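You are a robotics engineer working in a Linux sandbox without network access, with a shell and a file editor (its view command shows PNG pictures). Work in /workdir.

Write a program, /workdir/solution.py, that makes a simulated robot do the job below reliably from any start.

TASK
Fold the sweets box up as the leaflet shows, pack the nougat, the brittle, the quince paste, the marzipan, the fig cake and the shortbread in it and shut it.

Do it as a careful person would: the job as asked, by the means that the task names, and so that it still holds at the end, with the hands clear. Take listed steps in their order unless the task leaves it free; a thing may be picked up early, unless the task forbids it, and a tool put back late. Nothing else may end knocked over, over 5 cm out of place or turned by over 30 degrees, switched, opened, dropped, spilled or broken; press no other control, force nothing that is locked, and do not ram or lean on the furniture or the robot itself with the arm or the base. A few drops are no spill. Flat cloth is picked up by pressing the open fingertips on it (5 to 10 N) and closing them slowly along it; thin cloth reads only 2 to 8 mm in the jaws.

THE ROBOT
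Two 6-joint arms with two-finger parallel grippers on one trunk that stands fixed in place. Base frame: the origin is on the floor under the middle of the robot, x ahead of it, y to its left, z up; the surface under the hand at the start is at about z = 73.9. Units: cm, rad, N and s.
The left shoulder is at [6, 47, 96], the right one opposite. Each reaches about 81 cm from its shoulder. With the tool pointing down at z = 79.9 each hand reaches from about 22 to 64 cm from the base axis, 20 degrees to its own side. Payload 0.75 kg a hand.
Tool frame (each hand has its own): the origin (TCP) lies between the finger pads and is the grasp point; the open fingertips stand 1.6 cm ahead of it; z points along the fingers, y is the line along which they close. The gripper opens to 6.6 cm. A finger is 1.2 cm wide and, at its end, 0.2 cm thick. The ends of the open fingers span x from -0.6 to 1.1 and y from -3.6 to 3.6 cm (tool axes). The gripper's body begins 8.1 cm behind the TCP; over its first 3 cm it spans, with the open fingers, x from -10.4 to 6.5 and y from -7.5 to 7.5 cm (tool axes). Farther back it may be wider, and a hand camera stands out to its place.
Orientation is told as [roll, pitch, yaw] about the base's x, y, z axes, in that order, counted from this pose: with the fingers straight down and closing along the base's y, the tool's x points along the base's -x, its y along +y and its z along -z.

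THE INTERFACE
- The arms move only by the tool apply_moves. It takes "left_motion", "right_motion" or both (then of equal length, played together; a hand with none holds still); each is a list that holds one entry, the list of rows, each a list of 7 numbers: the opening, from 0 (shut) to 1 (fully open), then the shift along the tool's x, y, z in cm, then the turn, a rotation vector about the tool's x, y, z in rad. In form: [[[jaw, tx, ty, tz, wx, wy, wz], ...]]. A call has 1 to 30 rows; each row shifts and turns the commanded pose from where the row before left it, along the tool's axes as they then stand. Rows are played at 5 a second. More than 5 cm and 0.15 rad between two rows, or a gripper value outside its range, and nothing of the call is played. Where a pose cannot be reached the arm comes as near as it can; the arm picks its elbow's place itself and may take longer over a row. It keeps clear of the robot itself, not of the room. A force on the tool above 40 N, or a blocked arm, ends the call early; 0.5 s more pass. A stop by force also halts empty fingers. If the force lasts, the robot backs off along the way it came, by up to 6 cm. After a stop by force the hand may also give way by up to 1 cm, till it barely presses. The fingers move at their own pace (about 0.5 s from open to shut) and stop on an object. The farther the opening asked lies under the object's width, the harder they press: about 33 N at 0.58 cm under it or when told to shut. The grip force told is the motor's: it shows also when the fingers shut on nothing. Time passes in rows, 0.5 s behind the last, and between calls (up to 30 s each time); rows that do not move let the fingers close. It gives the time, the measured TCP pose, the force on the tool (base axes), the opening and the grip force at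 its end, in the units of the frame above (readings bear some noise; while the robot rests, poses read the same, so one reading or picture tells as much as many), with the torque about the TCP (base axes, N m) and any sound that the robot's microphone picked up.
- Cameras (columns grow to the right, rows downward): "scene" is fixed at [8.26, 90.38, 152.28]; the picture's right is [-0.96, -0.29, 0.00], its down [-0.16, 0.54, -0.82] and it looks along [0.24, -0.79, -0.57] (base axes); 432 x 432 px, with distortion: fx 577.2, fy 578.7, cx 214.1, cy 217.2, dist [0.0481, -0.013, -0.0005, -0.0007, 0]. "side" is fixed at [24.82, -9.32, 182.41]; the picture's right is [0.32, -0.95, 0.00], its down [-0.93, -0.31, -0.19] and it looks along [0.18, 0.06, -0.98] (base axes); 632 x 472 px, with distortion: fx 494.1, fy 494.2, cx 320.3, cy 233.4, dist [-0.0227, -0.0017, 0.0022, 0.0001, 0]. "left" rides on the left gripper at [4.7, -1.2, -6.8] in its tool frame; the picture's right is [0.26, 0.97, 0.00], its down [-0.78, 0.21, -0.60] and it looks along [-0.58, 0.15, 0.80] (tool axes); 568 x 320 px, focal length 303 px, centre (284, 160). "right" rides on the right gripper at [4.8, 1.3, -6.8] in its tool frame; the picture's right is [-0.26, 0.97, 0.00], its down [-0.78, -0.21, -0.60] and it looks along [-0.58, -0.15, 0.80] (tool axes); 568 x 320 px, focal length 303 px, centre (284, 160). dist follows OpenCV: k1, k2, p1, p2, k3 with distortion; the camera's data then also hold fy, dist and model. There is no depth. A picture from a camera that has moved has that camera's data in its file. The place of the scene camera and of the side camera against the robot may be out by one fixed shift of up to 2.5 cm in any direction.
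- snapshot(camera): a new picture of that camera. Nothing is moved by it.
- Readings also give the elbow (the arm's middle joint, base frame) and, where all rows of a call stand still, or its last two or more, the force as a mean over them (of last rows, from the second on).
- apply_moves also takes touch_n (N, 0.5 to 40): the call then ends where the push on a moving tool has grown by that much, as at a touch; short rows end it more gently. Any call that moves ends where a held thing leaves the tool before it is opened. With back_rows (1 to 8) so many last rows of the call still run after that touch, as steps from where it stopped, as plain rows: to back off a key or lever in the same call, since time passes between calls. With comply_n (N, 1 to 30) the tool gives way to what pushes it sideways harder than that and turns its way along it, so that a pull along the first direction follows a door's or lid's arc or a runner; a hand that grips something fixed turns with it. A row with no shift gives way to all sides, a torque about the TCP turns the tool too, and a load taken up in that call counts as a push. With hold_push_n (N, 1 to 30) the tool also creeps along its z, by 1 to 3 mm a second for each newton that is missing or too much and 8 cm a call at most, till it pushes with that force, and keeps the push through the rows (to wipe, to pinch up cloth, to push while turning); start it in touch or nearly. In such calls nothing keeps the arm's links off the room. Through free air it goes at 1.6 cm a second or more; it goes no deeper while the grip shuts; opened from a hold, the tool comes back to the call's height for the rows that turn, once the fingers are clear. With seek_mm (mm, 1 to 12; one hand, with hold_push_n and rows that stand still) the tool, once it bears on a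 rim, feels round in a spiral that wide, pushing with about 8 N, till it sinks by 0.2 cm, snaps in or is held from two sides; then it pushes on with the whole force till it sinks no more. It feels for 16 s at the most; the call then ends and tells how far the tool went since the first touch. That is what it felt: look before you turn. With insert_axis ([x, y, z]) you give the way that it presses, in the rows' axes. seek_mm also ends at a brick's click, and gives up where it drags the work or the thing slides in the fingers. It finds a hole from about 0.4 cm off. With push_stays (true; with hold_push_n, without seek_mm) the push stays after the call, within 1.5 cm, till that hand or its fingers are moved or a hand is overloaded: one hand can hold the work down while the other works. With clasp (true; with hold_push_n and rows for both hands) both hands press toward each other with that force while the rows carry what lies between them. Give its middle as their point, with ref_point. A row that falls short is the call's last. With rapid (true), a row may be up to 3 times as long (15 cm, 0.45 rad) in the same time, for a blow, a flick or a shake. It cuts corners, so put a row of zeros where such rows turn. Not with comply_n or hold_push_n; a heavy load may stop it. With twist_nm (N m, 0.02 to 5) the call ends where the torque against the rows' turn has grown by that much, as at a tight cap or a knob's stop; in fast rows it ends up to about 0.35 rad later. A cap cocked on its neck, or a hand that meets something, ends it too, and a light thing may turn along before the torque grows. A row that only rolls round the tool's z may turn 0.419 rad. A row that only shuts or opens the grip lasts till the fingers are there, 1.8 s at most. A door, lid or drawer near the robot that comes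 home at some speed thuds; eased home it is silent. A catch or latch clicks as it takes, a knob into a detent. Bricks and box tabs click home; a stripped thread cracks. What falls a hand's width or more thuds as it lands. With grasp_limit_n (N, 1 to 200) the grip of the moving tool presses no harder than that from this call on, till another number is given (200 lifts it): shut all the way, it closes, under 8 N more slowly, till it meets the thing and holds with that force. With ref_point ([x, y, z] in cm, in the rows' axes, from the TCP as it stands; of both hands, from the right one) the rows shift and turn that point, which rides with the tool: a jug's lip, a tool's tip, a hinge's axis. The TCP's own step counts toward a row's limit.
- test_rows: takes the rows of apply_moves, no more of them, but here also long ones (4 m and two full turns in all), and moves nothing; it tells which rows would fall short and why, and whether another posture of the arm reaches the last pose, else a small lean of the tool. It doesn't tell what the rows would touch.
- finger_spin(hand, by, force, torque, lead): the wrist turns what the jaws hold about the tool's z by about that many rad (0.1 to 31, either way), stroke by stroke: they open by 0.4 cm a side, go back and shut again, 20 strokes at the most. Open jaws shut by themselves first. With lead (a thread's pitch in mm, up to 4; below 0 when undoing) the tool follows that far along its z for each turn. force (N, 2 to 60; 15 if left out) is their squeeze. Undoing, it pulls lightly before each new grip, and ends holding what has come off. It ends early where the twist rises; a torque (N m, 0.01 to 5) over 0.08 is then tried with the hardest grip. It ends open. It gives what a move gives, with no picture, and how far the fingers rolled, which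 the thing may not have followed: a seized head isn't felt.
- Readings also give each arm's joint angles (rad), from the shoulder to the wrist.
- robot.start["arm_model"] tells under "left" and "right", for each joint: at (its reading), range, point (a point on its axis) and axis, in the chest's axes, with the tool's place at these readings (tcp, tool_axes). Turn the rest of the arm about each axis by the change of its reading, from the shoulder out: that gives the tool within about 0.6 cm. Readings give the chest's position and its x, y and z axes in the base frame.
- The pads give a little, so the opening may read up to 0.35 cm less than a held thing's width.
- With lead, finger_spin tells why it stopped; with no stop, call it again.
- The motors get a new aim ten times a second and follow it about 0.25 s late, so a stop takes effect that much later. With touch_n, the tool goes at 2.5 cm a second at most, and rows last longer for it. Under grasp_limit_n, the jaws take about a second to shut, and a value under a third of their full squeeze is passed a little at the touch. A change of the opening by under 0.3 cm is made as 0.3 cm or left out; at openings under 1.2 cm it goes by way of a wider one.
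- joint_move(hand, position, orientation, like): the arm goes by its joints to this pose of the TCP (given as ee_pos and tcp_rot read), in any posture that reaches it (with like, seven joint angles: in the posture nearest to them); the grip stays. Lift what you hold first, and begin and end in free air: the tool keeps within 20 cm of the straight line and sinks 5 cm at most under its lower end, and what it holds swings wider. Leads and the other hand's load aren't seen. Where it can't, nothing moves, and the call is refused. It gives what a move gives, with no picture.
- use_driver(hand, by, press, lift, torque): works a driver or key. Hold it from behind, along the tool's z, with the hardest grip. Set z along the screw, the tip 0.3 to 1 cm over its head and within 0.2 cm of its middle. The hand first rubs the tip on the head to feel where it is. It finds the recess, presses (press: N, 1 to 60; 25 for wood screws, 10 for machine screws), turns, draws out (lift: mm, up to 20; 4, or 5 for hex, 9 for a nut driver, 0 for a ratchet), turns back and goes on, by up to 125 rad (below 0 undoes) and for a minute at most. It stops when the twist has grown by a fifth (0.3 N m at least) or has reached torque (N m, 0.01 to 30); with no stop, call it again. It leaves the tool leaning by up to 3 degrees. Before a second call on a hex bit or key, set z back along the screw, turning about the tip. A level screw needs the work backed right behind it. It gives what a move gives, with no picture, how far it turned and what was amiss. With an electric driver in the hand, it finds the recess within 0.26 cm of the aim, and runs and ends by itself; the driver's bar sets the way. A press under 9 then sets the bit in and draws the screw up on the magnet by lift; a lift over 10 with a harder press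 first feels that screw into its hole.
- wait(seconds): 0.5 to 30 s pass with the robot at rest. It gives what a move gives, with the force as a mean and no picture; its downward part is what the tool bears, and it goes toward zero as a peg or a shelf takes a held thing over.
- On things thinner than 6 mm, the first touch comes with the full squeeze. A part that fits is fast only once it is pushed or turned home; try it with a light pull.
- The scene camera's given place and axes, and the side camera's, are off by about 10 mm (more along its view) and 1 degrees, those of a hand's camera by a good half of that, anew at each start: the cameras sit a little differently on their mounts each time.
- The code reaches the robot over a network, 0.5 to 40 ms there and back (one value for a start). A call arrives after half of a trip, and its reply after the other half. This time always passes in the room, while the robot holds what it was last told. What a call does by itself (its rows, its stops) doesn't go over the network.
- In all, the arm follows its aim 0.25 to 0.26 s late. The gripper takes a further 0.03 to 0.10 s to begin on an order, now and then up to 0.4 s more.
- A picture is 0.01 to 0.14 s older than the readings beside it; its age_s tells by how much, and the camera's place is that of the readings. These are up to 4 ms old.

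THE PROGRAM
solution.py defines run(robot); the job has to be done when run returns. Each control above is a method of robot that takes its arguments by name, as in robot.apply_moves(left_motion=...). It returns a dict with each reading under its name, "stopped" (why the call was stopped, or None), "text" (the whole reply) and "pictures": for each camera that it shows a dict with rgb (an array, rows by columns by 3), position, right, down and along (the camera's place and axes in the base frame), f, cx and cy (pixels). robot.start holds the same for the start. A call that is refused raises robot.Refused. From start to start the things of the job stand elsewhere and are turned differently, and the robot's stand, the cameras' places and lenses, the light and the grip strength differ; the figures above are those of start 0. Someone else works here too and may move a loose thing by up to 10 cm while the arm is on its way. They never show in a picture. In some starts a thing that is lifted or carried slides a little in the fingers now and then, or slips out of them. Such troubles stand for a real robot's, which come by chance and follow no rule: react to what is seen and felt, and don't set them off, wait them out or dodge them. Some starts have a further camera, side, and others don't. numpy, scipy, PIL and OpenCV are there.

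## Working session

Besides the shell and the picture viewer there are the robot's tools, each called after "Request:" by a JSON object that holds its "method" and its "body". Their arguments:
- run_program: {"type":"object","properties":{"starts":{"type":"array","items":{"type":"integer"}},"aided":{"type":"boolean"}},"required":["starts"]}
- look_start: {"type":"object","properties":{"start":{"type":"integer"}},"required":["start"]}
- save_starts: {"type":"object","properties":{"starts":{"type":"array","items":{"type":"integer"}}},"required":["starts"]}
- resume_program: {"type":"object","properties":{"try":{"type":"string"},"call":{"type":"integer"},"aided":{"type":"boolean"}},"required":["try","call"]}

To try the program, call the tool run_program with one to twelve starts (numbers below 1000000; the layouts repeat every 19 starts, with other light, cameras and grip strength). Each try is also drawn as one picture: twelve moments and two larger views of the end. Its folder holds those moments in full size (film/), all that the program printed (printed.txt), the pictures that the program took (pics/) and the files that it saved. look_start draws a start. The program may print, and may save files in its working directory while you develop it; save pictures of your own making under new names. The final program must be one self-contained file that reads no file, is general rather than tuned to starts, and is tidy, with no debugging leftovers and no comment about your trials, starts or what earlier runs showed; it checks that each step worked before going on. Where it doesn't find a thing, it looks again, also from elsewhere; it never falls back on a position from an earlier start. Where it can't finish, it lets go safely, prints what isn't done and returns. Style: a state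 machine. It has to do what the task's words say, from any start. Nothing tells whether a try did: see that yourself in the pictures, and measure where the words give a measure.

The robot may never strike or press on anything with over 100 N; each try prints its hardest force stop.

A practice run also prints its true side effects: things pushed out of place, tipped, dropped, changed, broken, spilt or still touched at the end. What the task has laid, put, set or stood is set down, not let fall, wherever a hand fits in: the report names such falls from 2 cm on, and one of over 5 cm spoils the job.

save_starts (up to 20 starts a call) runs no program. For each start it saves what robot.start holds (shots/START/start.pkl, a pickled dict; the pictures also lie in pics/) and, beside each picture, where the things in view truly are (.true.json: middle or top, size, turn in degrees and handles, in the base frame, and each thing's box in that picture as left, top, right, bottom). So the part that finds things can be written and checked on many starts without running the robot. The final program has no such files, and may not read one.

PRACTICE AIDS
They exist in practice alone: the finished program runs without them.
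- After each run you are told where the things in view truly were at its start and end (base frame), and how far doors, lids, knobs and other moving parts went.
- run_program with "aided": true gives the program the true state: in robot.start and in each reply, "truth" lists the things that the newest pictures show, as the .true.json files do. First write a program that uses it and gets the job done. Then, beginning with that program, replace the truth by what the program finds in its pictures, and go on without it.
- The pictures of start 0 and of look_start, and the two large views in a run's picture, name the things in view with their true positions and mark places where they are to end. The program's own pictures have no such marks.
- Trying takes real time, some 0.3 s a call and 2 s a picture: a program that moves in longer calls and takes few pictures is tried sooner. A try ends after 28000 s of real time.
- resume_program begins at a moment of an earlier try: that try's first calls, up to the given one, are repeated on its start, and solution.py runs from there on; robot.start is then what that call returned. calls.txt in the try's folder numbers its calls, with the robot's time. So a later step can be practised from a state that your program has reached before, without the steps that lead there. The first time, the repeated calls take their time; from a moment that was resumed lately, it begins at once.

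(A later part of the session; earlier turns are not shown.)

```bash
cd /workdir; cat src/b_vision.py
```

```text
# ----------------------------------------------------------------------------------------------------- the box

Panel = namedtuple('Panel', 'name parent hinge outward outline')
SIDES = {'near': -1, 'far': 1}
CARD = 0.3
FLOOR, WALL, LID = 10.15, 4.9, 19.3
EAR_CREASE, WING_CREASE = 9.85, 9.7


def blank_panels():
    """The panels of the flat blank in box axes, each after the one that it is hinged to."""
    def strip(name, parent, *half):
        hinge = half[0][1]
        outline = np.array([*half, *[(-u, v) for u, v in half[::-1]]])
        return Panel(name, parent, vec(0, hinge, 0), vec(0, np.sign(hinge), 0), outline)

    panels = [strip('floor', None, (10.15, -10.15), (10.15, 10.15)),
              strip('front wall', 'floor', (10.25, 10.15), (10.25, 15.05)),
              strip('wall top', 'front wall', (9.85, 15.05), (9.85, 15.65)),
              strip('inner wall', 'wall top', (9.85, 15.65), (9.85, 20.37)),
              strip('back wall', 'floor', (10.15, -10.15), (10.15, -15.05)),
              strip('lid', 'back wall', (9.7, -15.05), (9.7, -34.35)),
              strip('flap', 'lid', (9.27, -34.35), (8.1, -38.49))]
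    for side, s in SIDES.items():
        def part(name, parent, hinge, outward, *outline):
            return Panel(f'{side} {name}', parent, vec(*hinge, 0), vec(*outward, 0), np.array(outline) * [s, 1])

        panels += [part('side', 'floor', (s * FLOOR, 0), (s, 0),
                        (10.15, -9.85), (15.04, -9.85), (15.04, 9.85), (10.15, 9.85)),
                   part('front ear', f'{side} side', (0, EAR_CREASE), (0, 1),
                        (10.46, 9.85), (14.85, 9.85), (14.85, 13.85), (13.9, 15.77), (10.46, 15.77)),
                   part('back ear', f'{side} side', (0, -EAR_CREASE), (0, -1),
                        (10.46, -9.85), (14.85, -9.85), (14.85, -13.47), (13.9, -15.45), (10.46, -15.45)),
                   part('wing', 'lid', (s * WING_CREASE, 0), (s, 0), (9.7, -15.4), (10.27, -15.68), (11.6, -16.6),
                        (12.95, -18.43), (13.82, -20.3), (13.82, -32.2), (9.7, -33.75))]
    return panels


PANELS = blank_panels()
BOX_KEYS = ['x', 'y', 'yaw'] + [panel.name for panel in PANELS[1:]]


def spins(axis, angles):
    return Rotation.from_rotvec(np.outer(np.radians(angles), axis)).as_matrix()


def box_faces(states, eye):
    """For rows of values in the order of BOX_KEYS: the corners of each panel's face towards the eye."""
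    frames = {'floor': (spins(UP, states[:, 2]), np.c_[states[:, :2], np.full(len(states), CARD / 2)])}
    for panel, angles in zip(PANELS[1:], states[:, 3:].T):
        (R, t), Q = frames[panel.parent], spins(np.cross(panel.outward, UP), angles)
        frames[panel.name] = R @ Q, t + np.einsum('nij,nj->ni', R, panel.hinge - Q @ panel.hinge)
    faces = []
    for panel in PANELS:
        R, t = frames[panel.name]
        corners = t[:, None] + np.einsum('nij,kj->nki', R[:, :, :2], panel.outline)
        facing = np.tanh(((eye - t) * R[:, :, 2]).sum(1))
        faces.append(corners + (CARD / 2 * facing[:, None] * R[:, :, 2])[:, None])
    return faces


class Box(dict):
    """What is known of the box: its place, its yaw and the angle of each crease."""

    def __init__(self, **known):
        super().__init__(dict.fromkeys(BOX_KEYS, 0.0), **known)

    def placed(self, x, y, yaw):
        return Box(**{**self, 'x': x, 'y': y, 'yaw': yaw})

    @property
    def pose(self):
        return vec(self['x'], self['y'], self['yaw'])

    @property
    def axes(self):
        return turned(UP, self['yaw'])

    @property
    def U(self):
        return self.axes[:, 0]

    @property
    def V(self):
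        return self.axes[:, 1]

    def at(self, u, v, z):
        return vec(self['x'], self['y'], 0) + self.axes @ vec(u, v, z)

    def local(self, p):
        return self.axes.T @ (p - self.at(0, 0, 0))


# ------------------------------------------------------------------------------------------------------ vision

FINGER = np.array([[-0.5, 0, 1.6], [0.5, 0, 1.6], [0.5, 0.17, 1.6], [-0.5, 0.17, 1.6],
                   [-1.42, 0.25, -1], [1.27, 0.16, -1], [1.0, 1.33, -1], [-1.42, 0.9, -1]])
FINGER_ROOT = np.array([[-3, 0.6, -5.5], [1.9, 3.4, -5.5], [2.4, 0.5, -5.5], [-3, 3.4, -5.5], [2, 2, -3],
                        [2.8, 3.4, -4.5]])
CARD_TINT = vec(0.06, 0.15)


def search(score, mean, spread, rounds=8, count=90):
    """Maximises a score of rows of values by drawing them ever closer round the best ones."""
    random, best = np.random.default_rng(0), mean
    for _ in range(rounds):
        trials = np.vstack([best, mean + spread * random.normal(size=(count, len(mean)))])
        elite = trials[np.argsort(-score(trials))[:max(10, count // 12)]]
        best, mean, spread = elite[0], elite.mean(0), 0.75 * elite.std(0) + 0.25 * spread
    return best


def soft_step(x, width):
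    return 0.5 + 0.5 * np.tanh(x / width)


def pixels(image, points, order=1):
    return map_coordinates(image, [points[..., 1], points[..., 0]], order=order, mode='constant')


def tints(rgb):
    """Log ratios of red to green and of green to blue: they hardly change with shade or exposure."""
    logs = np.log(rgb + 2.0)
    return logs[..., :2] - logs[..., 1:]


class Camera:
    """A hand camera: its mount, measured from the fingertips, and the colour cast of its pictures."""

    def __init__(self, hand):
        self.hand = hand
        picture = hand.rig.call('snapshot', camera=hand.name)['pictures'][hand.name]
        p, R = hand.pose()
        self.place = R.T @ (picture['position'] - TABLE - p)
        self.axes = np.array([picture['right'], picture['down'], picture['along']]) @ R
        self.focus, self.centre = picture['f'], vec(picture['cx'], picture['cy']) - 0.5
        self.shape = picture['rgb'].shape[:2]
        on_fingers = cv2.erode(self.finger_mask(hand.opening()), np.ones((41, 41))) > 0
        self.grey = np.median(tints(picture['rgb'][on_fingers]), axis=0)
        self.card = self.grey + CARD_TINT

    def image_of(self, q):
        """Pixels of points in the camera's axes."""
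        return q[..., :2] / np.maximum(q[..., 2:], 0.5) * self.focus + self.centre

    def fingers(self, corners, opening, place):
        return [self.image_of(((corners + vec(0, opening / 2, 0)) * vec(1, s, 1) - TIP - place) @ self.axes.T)
                for s in (-1, 1)]

    def finger_mask(self, opening):
        mask = np.zeros(self.shape, np.uint8)
        for points in self.fingers(np.vstack([FINGER, FINGER_ROOT]), opening, self.place):
            cv2.fillConvexPoly(mask, cv2.convexHull(points.astype(np.int32)), 1)
        return cv2.dilate(mask, np.ones((7, 7)))

    def aim(self, target, R, distance):
        """The waypoint from which the target shows just above the gap between the fingers."""
        return dict(p=target - R @ (distance * unit(vec(0, -0.1, 1)) @ self.axes + self.place), R=R)

    def shoot(self):
        rgb = self.hand.rig.call('snapshot', camera=self.hand.name)['pictures'][self.hand.name]['rgb']
        return View(self, rgb, self.hand.joints(), self.hand.opening())

    def learn_card(self, views):
        """Moves the tint of card to where the bright pixels near it are densest."""
        colours = np.vstack([view.colour[::4, ::4].reshape(-1, 3) for view in views])
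        found = tints(colours)
        for width in (0.05, 0.05, 0.04, 0.04, 0.03, 0.03):
            weights = colours[:, 1] ** 2 * np.exp(-0.5 * (((found - self.card) / width) ** 2).sum(1))
            self.card = weights @ found / (weights.sum() + 1e-9)

    def learn_mount(self, views):
        """Finds the camera's place from the outline of the open fingers, which stay dark in every view."""
        brightest = np.log(np.max([view.colour[..., 1] for view in views], axis=0) + 2)
        opening, edges = views[0].opening, []
        for points in self.fingers(FINGER, opening, self.place):
            hull = cv2.convexHull(points.astype(np.float32), clockwise=True, returnPoints=False).ravel()
            edges.append(np.array([(a, b) for a, b in zip(hull, np.roll(hull, -1)) if min(a, b) < 4]))

        def contrast(image, reach, places):
            total, along = 0, np.linspace(0.05, 0.95, 12)[:, None]
            for points, pairs in zip(self.fingers(FINGER, opening, places[:, None]), edges):
                a, b = points[:, pairs[:, 0], None], points[:, pairs[:, 1], None]
                out = (b - a)[..., ::-1] * vec(-1, 1) / norm(b - a, axis=-1, keepdims=True) * reach
                step = pixels(image, a + along * (b - a) + out) - pixels(image, a + along * (b - a) - out)
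                lengths = norm(FINGER[pairs[:, 0]] - FINGER[pairs[:, 1]], axis=1)
                total = total + np.clip(step, -0.8, 0.8).mean(2) @ lengths
            return total

        for reach, spread in ((8, 0.6), (3, 0.15), (1.2, 0.05)):
            image = cv2.GaussianBlur(brightest, (0, 0), reach / 2)
            self.place = search(lambda places: contrast(image, reach, places), self.place, np.full(3, spread), 6, 300)


class View:
    """One picture with the joints at which it was taken."""

    def __init__(self, camera, rgb, joints, opening):
        self.camera, self.joints, self.opening = camera, joints, opening
        self.colour = cv2.GaussianBlur(rgb.astype(np.float32), (0, 0), 0.9)
        self.refresh()

    def refresh(self):
        """Applies the present calibration. `cardness` is 1 on card, -1 on the background and 0 on the robot."""
        camera = self.camera
        p, R = camera.hand.pose_at(self.joints)
        self.eye, self.axes = p + R @ camera.place, camera.axes @ R.T
        self.free = 1.0 - camera.finger_mask(self.opening)
        red, yellow = np.moveaxis(tints(self.colour) - camera.card, -1, 0)
        coloured = soft_step(np.maximum(np.abs(red) - 0.09, yellow - 0.16), 0.03)
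        grey = soft_step(-yellow - 0.07, 0.02) * (1 - coloured * (red > 0))
        card = (1 - coloured) * (1 - grey) * self.free
        green = self.colour[..., 1]
        level = np.percentile(green[card > 0.5], 60) if (card > 0.5).sum() > 100 else 120
        lit, dazzled = soft_step(green / level - 0.4, 0.1), soft_step(self.colour.max(2) - 248, 4)
        bright = soft_step(green / level - 0.9, 0.15)
        self.cardness = (card * lit - coloured * (1 - grey) - 0.5 * grey * bright) * (1 - dazzled) * self.free

    def seen(self, points):
        """Points in the camera's axes."""
        return (points - self.eye) @ self.axes.T


class Plan:
    """An image of a view spread out on the table top, to be compared with the outlines of solids."""

    def __init__(self, view, image, centre, half, cell):
        self.eye, self.corner, self.cell = view.eye, centre[:2] - half, cell
        steps = np.arange(0, 2 * half, cell)
        x, y = np.meshgrid(steps + self.corner[0], steps + self.corner[1])
        q = view.seen(np.dstack([x, y, 0 * x]))
        where = view.camera.image_of(q).astype(np.float32)
        self.values = cv2.remap(image.astype(np.float32), where, None, cv2.INTER_LINEAR) * (q[..., 2] > 1)

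    def cells(self, points):
        """Where the lines of sight through the points meet the table."""
        stretch = self.eye[2] / np.maximum(self.eye[2] - points[..., 2:], 1)
        return (self.eye[:2] + (points[..., :2] - self.eye[:2]) * stretch - self.corner) / self.cell

    def covers(self, faces):
        polygons = [np.round(16 * self.cells(face)).astype(np.int32) for face in faces]
        for corners in zip(*polygons):
            mask = np.zeros(self.values.shape, np.uint8)
            for polygon in corners:
                cv2.fillConvexPoly(mask, polygon, 1, shift=4)
            yield mask

    def scores(self, faces):
        """The sum of the image, in cm2, under each of the solids."""
        return np.array([cv2.mean(self.values, mask)[0] * cv2.countNonZero(mask)
                         for mask in self.covers(faces)]) * self.cell ** 2


def outline_samples():
    """Points along all panel edges, as the indices of two corners, the share of the way, and the panel."""
    samples, first = [], 0
    for number, panel in enumerate(PANELS):
        count = len(panel.outline)
        for a in range(count):
            b = (a + 1) % count
            n = max(1, int(norm(panel.outline[b] - panel.outline[a]) / 0.6))
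            samples += [(first + a, first + b, (i + 0.5) / n, number) for i in range(n)]
        first += count
    a, b, share, number = np.array(samples).T
    return a.astype(int), b.astype(int), share[:, None], number.astype(int)


class BoxFit:
    """Fits the box to one view: by the area of card first, then by the edges of its outline.

    `spreads` names the values that may have changed, each with how far. The view itself may be off by a small
    shift and turn of the camera, the last six unknowns.
    """
    FROM, TO, SHARE, PANEL = outline_samples()

    def __init__(self, view, box, spreads, wobble=(0.05, 0.003)):
        self.view, self.keys = view, list(spreads)
        self.known = np.array([box[key] for key in BOX_KEYS])
        self.columns = [BOX_KEYS.index(key) for key in self.keys]
        self.expected = np.r_[self.known[self.columns], np.zeros(6)]
        self.spread = np.r_[list(spreads.values()), np.repeat(wobble, 3)]
        self.x = self.expected.copy()
        self.plan = Plan(view, view.cardness, box.at(0, -9, 0), 45, 0.36)

    def faces(self, rows):
        states = np.tile(self.known, (len(rows), 1))
        states[:, self.columns] = rows[:, :len(self.keys)]
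        return box_faces(states, self.view.eye)

    def by_area(self, count=90):
        mean, spread = self.expected[:-6], self.spread[:-6]
        self.x[:-6] = search(lambda rows: self.plan.scores(self.faces(rows)) - (((rows - mean) / spread) ** 2).sum(1),
                             mean, spread, 9, count)
        return self

    def in_image(self, rows, points):
        turns = Rotation.from_rotvec(rows[:, -3:]).as_matrix()
        return self.view.camera.image_of(np.einsum('nij,nkj->nki', turns, self.view.seen(points)) + rows[:, None, -6:-3])

    def outline(self, rows):
        corners = np.concatenate(self.faces(rows), axis=1)
        return self.in_image(rows, corners[:, self.FROM] * (1 - self.SHARE) + corners[:, self.TO] * self.SHARE)

    def silhouette(self):
        """Which samples should show against the background, and their outward normals in the image."""
        def normals(corners, middles):
            along = corners[self.TO] - corners[self.FROM]
            out = along[:, ::-1] * vec(1, -1) / (norm(along, axis=1, keepdims=True) + 1e-9)
            return out * np.sign(((corners[self.FROM] - middles[self.PANEL]) * out).sum(1, keepdims=True))

        rows = self.x[None]
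        faces = self.faces(rows)
        corners, middles = np.hstack(faces)[0], np.array([face[0].mean(0) for face in faces])
        points = corners[self.FROM] * (1 - self.SHARE) + corners[self.TO] * self.SHARE
        beside = self.plan.cells(points) + 2 * normals(self.plan.cells(corners), self.plan.cells(middles))
        shown = (pixels(next(self.plan.covers(faces)), beside, 0) == 0) & (self.view.seen(points)[:, 2] > 4)
        return shown, normals(self.in_image(rows, corners[None])[0], self.in_image(rows, middles[None])[0])

    def edges(self, points, normals, reach):
        """How far along its normal each point has an edge from card to background, and whether it has one."""
        steps = np.arange(-reach - 4, reach + 4.1, 0.5)
        lines = points[:, None] + steps[:, None] * normals[:, None]
        slope = np.abs(np.gradient(pixels(self.view.colour[..., 1], lines), axis=1))[:, 8:-8]
        cardness = pixels(self.view.cardness, lines)
        inside, outside = cardness[:, :-16] + cardness[:, 3:-13], -cardness[:, 16:] - cardness[:, 13:-3]
        strength = slope * np.clip(np.minimum(inside, 2 * outside), 0, 1) * (1 - 0.4 * np.abs(steps[8:-8]) / reach)
        row, best = np.arange(len(points)), strength[:, 1:-1].argmax(1) + 1
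        before, peak, after = (slope[row, best + i] for i in (-1, 0, 1))
        between = np.clip(0.5 * (before - after) / np.minimum(before - 2 * peak + after, -1e-6), -1, 1)
        return steps[8 + best] + 0.5 * between, strength[row, best] > 1.2

    def by_edges(self, reaches=(10, 7, 5, 3, 3)):
        nudges = np.diag(self.spread * 1e-3)
        for reach in reaches:
            (shown, normals), points = self.silhouette(), self.outline(np.vstack([self.x, self.x + nudges]))
            offsets, found = self.edges(points[0], normals, reach)
            used = shown & found
            J = ((points[1:, used] - points[0, used]) * normals[used]).sum(2).T / 1e-3
            step, noise = np.zeros(len(self.x)), max(0.7, reach / 5)
            for _ in range(5):
                weights = 0.3 / (noise ** 2 + (offsets[used] - J @ step) ** 2)
                self.information = J.T @ (weights[:, None] * J) + np.eye(len(step))
                pull = J.T @ (weights * offsets[used]) + (self.expected - self.x) / self.spread
                step = np.linalg.solve(self.information, pull)
            self.x = self.x + step * self.spread
        clear = np.all([np.abs(pixels(self.view.cardness, points[0] + d * normals)) > 0.25 for d in (-4, 4)], axis=0)
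        self.matched = int((used & (np.abs(offsets) < 2)).sum())
        self.quality = self.matched / max(40, (shown & (clear | used)).sum())
        return self

    def values(self):
        return dict(zip(self.keys, self.x))

    def covariance(self):
        return np.linalg.inv(self.information) * np.outer(self.spread, self.spread)


def calibrate(views, box):
    """Finds each arm's joint offsets and camera tilt, and the pose of the flat blank, from views of it.

    Returns how many of each hand's views agree with the result.
    """
    cameras = list(dict.fromkeys(view.camera for view in views))
    mounts = {camera: (camera.place, camera.axes) for camera in cameras}
    spread = np.tile(np.radians([1.2, 1.2, 1.5, 2.5, 2.5, 2.5, 0.5, 0.5, 0.5]), len(cameras))
    unsteady = np.diag(np.repeat([0.05, 0.002], 3) ** 2)

    def adopt(x):
        box.update(zip(BOX_KEYS, x[:3]))
        for camera, part in zip(cameras, np.split(x[3:], len(cameras))):
            (place, axes), tilt = mounts[camera], spin(part[6:])
            camera.hand.offsets, camera.place, camera.axes = part[:6], tilt @ place, axes @ tilt.T

    def sighting(view, rough):
        """The blank's origin and axes as the camera saw them, and the weights of their errors."""
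        view.refresh()
        guess = Box(**BoxFit(view, box, dict(x=2.5, y=2.5, yaw=4)).by_area(60).values()) if rough else box
        fit = BoxFit(view, guess, {}, (1.5, 0.06))
        fit.by_edges((16, 12, 8, 5, 3, 3) if rough else (5, 3, 3))
        turn, weights = spin(fit.x[3:]), np.linalg.cholesky(np.linalg.inv(fit.covariance() + unsteady)).T
        origin = turn @ view.seen(guess.at(0, 0, 0)) + fit.x[:3]
        return view, origin, turn @ view.axes @ guess.axes, weights * (fit.quality > 0.5)

    def errors(x, sightings):
        adopt(x)
        rows = []
        for view, origin, axes, weights in sightings:
            p, R = view.camera.hand.pose_at(view.joints)
            to_camera = view.camera.axes @ R.T
            turn = axes @ (to_camera @ box.axes).T
            shift = origin - turn @ to_camera @ (box.at(0, 0, 0) - p - R @ view.camera.place)
            rows.append(weights @ np.r_[shift, rotvec(turn)])
        return np.r_[np.ravel(rows), x[3:] / spread]

    x = np.r_[box.pose, np.zeros(len(spread))]
    for rough in (True, False):
        sightings = [sighting(view, rough) for view in views]
        x = least_squares(errors, x, x_scale=np.r_[1, 1, 2, spread], loss='soft_l1', f_scale=2, max_nfev=20,
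                          args=(sightings,)).x
        misfit = norm(errors(x, sightings)[:6 * len(views)].reshape(-1, 6), axis=1)
    good = [view for (view, _, _, weights), error in zip(sightings, misfit) if weights.any() and error < 8]
    return [sum(view.camera is camera for view in good) for camera in cameras]
```

```bash
cd /workdir; cat dev/m.py
```

```text
import numpy as np, pickle, builtins
from scipy.spatial.transform import Rotation as Rot
np.set_printoptions(precision=2,suppress=True,linewidth=200,legacy='1.25')
A=np.array; rad=np.radians; deg=np.degrees; norm=np.linalg.norm
R0=np.diag([-1.,1,-1]); UP=A([0,0,1.]); TZ=73.9; IDX=[0,1,3,4,5,6]
TIP=A([0.33,0,1.51]); BAND=rad([.05,.65,.35,.22,.22,.25]); STIFF=A([50,300,250,9,40,10.])
CAL={17:dict(right=[.44,.01,.09,-.68,-.43,1.92],left=[-1.11,1.33,-1.95,-.05,3.81,0]),14:dict(right=[.8,-.36,.89,-1.07,-1.79,-.52],left=[1.55,.72,-.93,-3.84,-.06,1.49])}
def dbg(*a):
    with open('dbg.txt','a') as f: print(*a,file=f)
def Rof(rpy): return Rot.from_euler('xyz',rpy).as_matrix()@R0
def rv(w):
    t=np.sqrt(w[0]**2+w[1]**2+w[2]**2)
    if t<1e-12: return np.eye(3)
    x,y,z=w[0]/t,w[1]/t,w[2]/t; K=A([[0,-z,y],[z,0,-x],[-y,x,0]]); return np.eye(3)+np.sin(t)*K+(1-np.cos(t))*K@K
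def lg(R): return Rot.from_matrix(R).as_rotvec()
def unit(v): v=A(v,float); return v/norm(v)
def frame(z,y):
    z=unit(z); y=A(y,float); y=unit(y-z*(y@z)); return np.column_stack([np.cross(y,z),y,z])
def Rz(a): return rv([0,0,a])
def lean(d,t,y): return frame(unit(d)*np.sin(rad(t))-UP*np.cos(rad(t)),y)
def cs(a): return np.cos(rad(a)),np.sin(rad(a))
BODY=A([[x,y,z] for x,y in ((-10.4,-2.5),(-10.4,2.5),(6.5,-2.5),(6.5,2.5),(-2,7.5),(2,7.5),(-2,-7.5),(2,-7.5)) for z in (-9.7,-12.7)])
class Unreach(Exception): pass
class Arm:
    def __init__(s,m,chest=(0,0,96)):
        s.q0=A(m['at'])[IDX]; s.pt=A(m['point'])[IDX]+chest; s.ax=A([unit(a) for a in A(m['axis'])[IDX]]); s.rng=A(m['range'])[IDX]
        s.p0=A(m['tcp'])+chest; U,_,V=np.linalg.svd(A(m['tool_axes']).T); s.R0=U@V
    def fk(s,q):
        R=np.eye(3); t=np.zeros(3); ax=[]; pt=[]
        for a,p,d in zip(s.ax,s.pt,q-s.q0):
            ax.append(R@a); pt.append(R@p+t); Q=rv(a*d); t=t+R@(p-Q@p); R=R@Q
        p=R@s.p0+t; ax=A(ax); pt=A(pt)
        return p,R@s.R0,np.vstack([np.cross(ax,p-pt).T,ax.T])
    def ik(s,p,R,q,calm=0):
        q=A(q,float); W=A([3,3,3,20,20,20]); q3=q[3]; D=np.diag([0,0,0,calm,0,0])
        for i in range(30):
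            a,Q,J=s.fk(q); e=np.r_[p-a,lg(R@Q.T)]*W; J=J*W[:,None]
            d=np.linalg.solve(J.T@J+0.3*np.eye(6)+D,J.T@e+D[3]*(q3-q[3]))
            n=np.clip(q+d*min(1,0.5/(np.abs(d).max()+1e-9)),s.rng[:,0],s.rng[:,1]); d=n-q; q=n
            if np.abs(d).max()<3e-5: break
        return q,norm(e[:3])/3+max(0,norm(e[3:])-(1.5 if abs(q[4])<.4 else .3)*(calm>0))
class Hand:
    def __init__(s,bot,name,off):
        s.bot=bot; s.h=name; s.arm=Arm(bot.model[name]); s.off=rad(off); s.jaw=min(6.6,bot.last[name+'_opening']); s.anchor()
    def q(s):
        r=s.bot.last; return s.arm.ik(A(r[s.h+'_ee_pos']),Rof(r[s.h+'_tcp_rot']),A(r[s.h+'_joint angles'])[IDX])[0]
    def at(s,q): p,R,_=s.arm.fk(q+s.off); return p+R@TIP,R
    def pose(s): return s.at(s.q())
    def force(s): return A(s.bot.last[s.h+'_force'])
    def torque(s): return A(s.bot.last[s.h+'_torque'])
    def opening(s): return s.bot.last[s.h+'_opening']
    def anchor(s):
        s.qd=s.q(); s.qc=s.qd.copy(); s.lag=np.zeros(6); s.bias=getattr(s,'bias',np.zeros(6)); s.p,s.R=s.at(s.qd); s.f=np.zeros(3); s.m=np.zeros(3)
    def solve(s,p,R,q,calm=5):
        q,e=s.arm.ik(p-R@TIP,R,q+s.off,calm); return q-s.off,e
    def posture(s,p,R):
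        a=s.arm; d=p-21.6*R[:,2]-a.pt[1]; q=a.q0.copy(); q[:]=np.arctan2(d[1],d[0]),.4,1.3,0,0,0
        for i in range(20):
            t,Q,J=a.fk(q); J=(J[:3]+np.cross(J[3:].T,-20*Q[:,2]).T)[:,:3]; e=p-R@TIP-20*R[:,2]-(t-20*Q[:,2])
            dq=np.linalg.solve(J.T@J+4*np.eye(3),J.T@e); q[:3]=np.clip(q[:3]+np.clip(dq,-.4,.4),a.rng[:3,0],a.rng[:3,1])
        _,Q,J=a.fk(q); X,Y=J[3:,3],J[3:,4]; F=np.column_stack([X,Y,np.cross(X,Y)])
        q[3:]=Rot.from_matrix(F.T@R@Q.T@F).as_euler('XYX')*[1,1,np.sign(X@J[3:,5])]
        if abs(q[3])>2.2: q[3:]=q[3]-np.pi*np.sign(q[3]),-q[4],q[5]-np.pi*np.sign(q[5])
        if abs(q[4])<.1: q[3:]=0,q[4]*np.cos(q[3]),(q[5]+q[3]*np.sign(X@J[3:,5])+np.pi)%(2*np.pi)-np.pi
        return s.solve(A(p,float),R,q-s.off,5*(abs(q[4])<.1))
    def room(s,q):
        p,R=s.at(q); P=p+BODY@R.T; return min(np.maximum(P[:,0]-18,P[:,2]-83).min(),P[:,2].min()-TZ)
    def margin(s,way):
        p,R=way[0]['p'],way[0]['R']; q,e=s.posture(p,R); m=.5; spin=0
        for w in way:
            d=lg(R.T@w['R']); n=int(norm(d)/.25)+1
            for t in np.arange(1,n+1)/n:
                if e>.1: return -10-e
                q3=q[3]; q,e=s.solve(p+t*(w['p']-p),R@rv(t*d),q); spin+=abs(q[3]-q3); m=min(m,(q-s.arm.rng[:,0]).min(),(s.arm.rng[:,1]-q).min(),.2*s.room(q))
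            p,R=w['p'],w['R']
        return m-.15*spin if e<.1 else -10-e
    def row(s,qc,big):
        a,Ra,_=s.arm.fk(s.qc); b,Rb,_=s.arm.fk(qc); s.qc=qc; d=Ra.T@(b-a); w=lg(Ra.T@Rb)
        n=int(max(1,np.ceil(norm(d)/4.9/big),np.ceil(norm(w)/0.149/big)))
        return [[float(x) for x in (np.clip(s.jaw/6.6,0,1),*(rv(-w*i/n)@d/n),*(w/n))] for i in range(n)]
    def plan(s,way,step=3,turn=0.14,big=1):
        rows=[]
        for w_ in way:
            p=A(w_.get('p',s.p),float); R=w_.get('R',s.R); f=A(w_.get('f',s.f),float); jaw=w_.get('jaw',s.jaw); w=lg(s.R.T@R); j0=s.jaw; m=A(w_.get('m',0*f if 'f' in w_ else s.m),float)
            n=int(max(w_.get('n',1),np.ceil(norm(p-s.p)/step-1e-6),np.ceil(norm(w)/turn-1e-6)))
            for t in np.arange(1,n+1)/n:
                q,e=s.solve(s.p+t*(p-s.p),s.R@rv(w*t),s.qd)
                if e>0.1: raise Unreach(f'{s.h} {s.p+t*(p-s.p)} {e:.2f} {deg(q)}')
                s.lag=np.clip(s.lag+4*(q-s.qd),-BAND,BAND); s.qd=q; J=s.arm.fk(q)[2]; s.jaw=j0+t*(jaw-j0) if w_.get('ramp') else jaw
                F=s.f+t*(f-s.f); M=s.m+t*(m-s.m)+np.cross(s.R@rv(w*t)@TIP,F)/100
                rows+=s.row(q+s.lag+s.bias+w_.get('dq',0)+(J[:3].T@F/100+J[3:].T@M)/STIFF,big)
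            s.p,s.R,s.f,s.m=p,R,f,m
        return rows
    def path(s,way,step=3,turn=0.14,tag='',**k):
        rows=s.plan(way,step,turn,3 if k.get('rapid') else 1)
        for i in range(0,len(rows),30):
            s.bot.last=r=s.bot.r.apply_moves(**{s.h+'_motion':[rows[i:i+30]]},**k)
            if r['stopped']: break
        s.report(tag)
        if r['stopped']: s.anchor()
        return r
    def report(s,tag):
        p,R=s.pose(); r=s.bot.last
        dbg(f"{r['time_s']:5.1f} {s.h[0]} {tag}",p.round(1),'e',(p-s.p).round(1),deg(lg(R@s.R.T)).round(1),'F',s.force().round(0),round(r[('left','right')[s.h=='left']+'_force'][2]),'j',s.opening(),r[s.h+'_finger_force'],*[l for l in r['text'].split('\n') if not l.startswith(('left','right','chest','time_s')) and 'so far' not in l])
    def tau(s):
        J=s.arm.fk(s.q())[2]; return J[:3].T@s.force()/100+J[3:].T@s.torque()
    def joints(s,qs,tag='',**k):
        s.bot.last=r=s.bot.r.apply_moves(**{s.h+'_motion':[sum((s.row(q,1) for q in qs),[])]},**k); s.report(tag)
        if r['stopped']: s.anchor()
        return r
    def go(s,tag='',**w): return s.path([w],tag=tag)
    def trim(s,n=2,tol=0.1):
        for i in range(n):
            p,R=s.pose()
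            if norm(p-s.p)<tol and norm(lg(R@s.R.T))<0.007: break
            if norm(p-s.p)>2.5: raise Unreach(f'{s.h} fell short {p} {s.p}')
            e=s.qd-s.q(); s.lag=np.where(np.abs(e)>0.001,np.sign(e)*BAND,s.lag); s.bias=np.clip(s.bias+0.8*e,-.04,.04); s.path([{}],tag='trim')
    def jump(s,p,R,**_):
        q,e=s.posture(p,R)
        if e>.1: raise Unreach(f'jump {s.h} {p} {e:.2f} {deg(q)}')
        s.lag=np.clip(4*(q-s.qd),-BAND,BAND); s.qc=q+s.bias+s.lag; a,Q,_=s.arm.fk(s.qc)
        s.bot.last=s.bot.r.joint_move(hand=s.h,position=[float(x) for x in a],orientation=[float(x) for x in Rot.from_matrix(Q@R0).as_euler('xyz')],like=[float(x) for x in np.insert(s.qc,2,0)])
        s.qd=q; s.p,s.R,s.f,s.m=A(p,float),R,np.zeros(3),np.zeros(3); s.report('jump')
        if s.bot.last['stopped']: raise Unreach('jump stopped')
    def rise(s,z=10,**k):
        s.path([dict(p=s.p+max(0,TZ+z-s.p[2])*UP,f=0*UP,**k)],grasp_limit_n=200)
    def hover(s,w,jaw,z=10):
        if s.p[2]<TZ+z-1 or abs(jaw-s.jaw)>.1: s.rise(z,jaw=jaw)
        s.jump(w['p']*[1,1,0]+(TZ+z)*UP,w['R'])
PIV={'right side':(-10.15,-.15),'left side':(10.15,-.15),'front wall':(0,10.15),'back wall':(0,-10.15)}
class Bot:
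    def __init__(s,robot,start):
        s.r=robot; s.last=robot.start; s.log=[]; s.truth={}
        s.model=pickle.load(open(f'/workdir/shots/{start}/start.pkl','rb'))['arm_model']
        s.L=Hand(s,'left',CAL[start]['left']); s.R=Hand(s,'right',CAL[start]['right'])
    def snap(s,c,tag=''):
        r=s.r.snapshot(camera=c); T={t['name'].replace('sweets box ',''):t for t in r.get('truth',[])}; s.truth.update(T); s.seen=T; s.when={**getattr(s,'when',{}),**{n:s.last['time_s'] for n in T}}
        s.log.append(dict(tag=tag,cam=c,pic=r['pictures'][c],read={k:v for k,v in s.last.items() if k not in('pictures','text')},truth=T))
        b=T.get('sweets box')
        if b:
            a=rad(b['yaw']-180); ax=[t['axis'] for n,t in T.items() if n in('front wall','wall top','inner wall')]
            if 'lid' in T and abs(T['lid']['now'])<3 and abs(T.get('back wall',{}).get('now',0))<3: d=A(b['centre'])-T['lid']['centre']; a=np.arctan2(-d[0],d[1])
            s.B=Rz(a); s.c=A([*b['centre'][:2],TZ])
        dbg('     snap',len(s.log)-1,c,tag,s.state())
    def state(s):
        b=s.truth.get('sweets box',{}); return f"{b.get('centre')} {b.get('yaw')} {b.get('tilt')} "+' '.join(''.join(w[0] for w in n.split())+f"={t['now']:.0f}"+'?'*(s.when[n]<s.last['time_s']-.3) for n,t in s.truth.items() if abs(t.get('now',0))>0.7)
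    def ang(s,name,cam='right'):
        for c in (cam,'scene','left'):
            s.snap(c,name)
            if name in s.seen: break
        return s.truth.get(name,{}).get('now')
    def both(s,wl,wr,tag='',**k):
        L,R=[],[]
        for a,b in zip(wl,wr):
            L+=s.L.plan([a]); R+=s.R.plan([b])
            for rows,h in ((L,s.L),(R,s.R)): rows+=[[h.jaw/6.6]+[0.]*6]*(max(len(L),len(R))-len(rows))
        for i in range(0,len(L),30):
            s.last=r=s.r.apply_moves(left_motion=[L[i:i+30]],right_motion=[R[i:i+30]],**k)
            if r['stopped']: break
        for h in (s.L,s.R):
            h.report(tag)
            if r['stopped']: h.anchor()
        return r
    def W(s,u,v,z): return s.c+s.B@A([u,v,z])
    def save(s): pickle.dump(dict(snaps=s.log,model=s.model),open('log.pkl','wb'))
```

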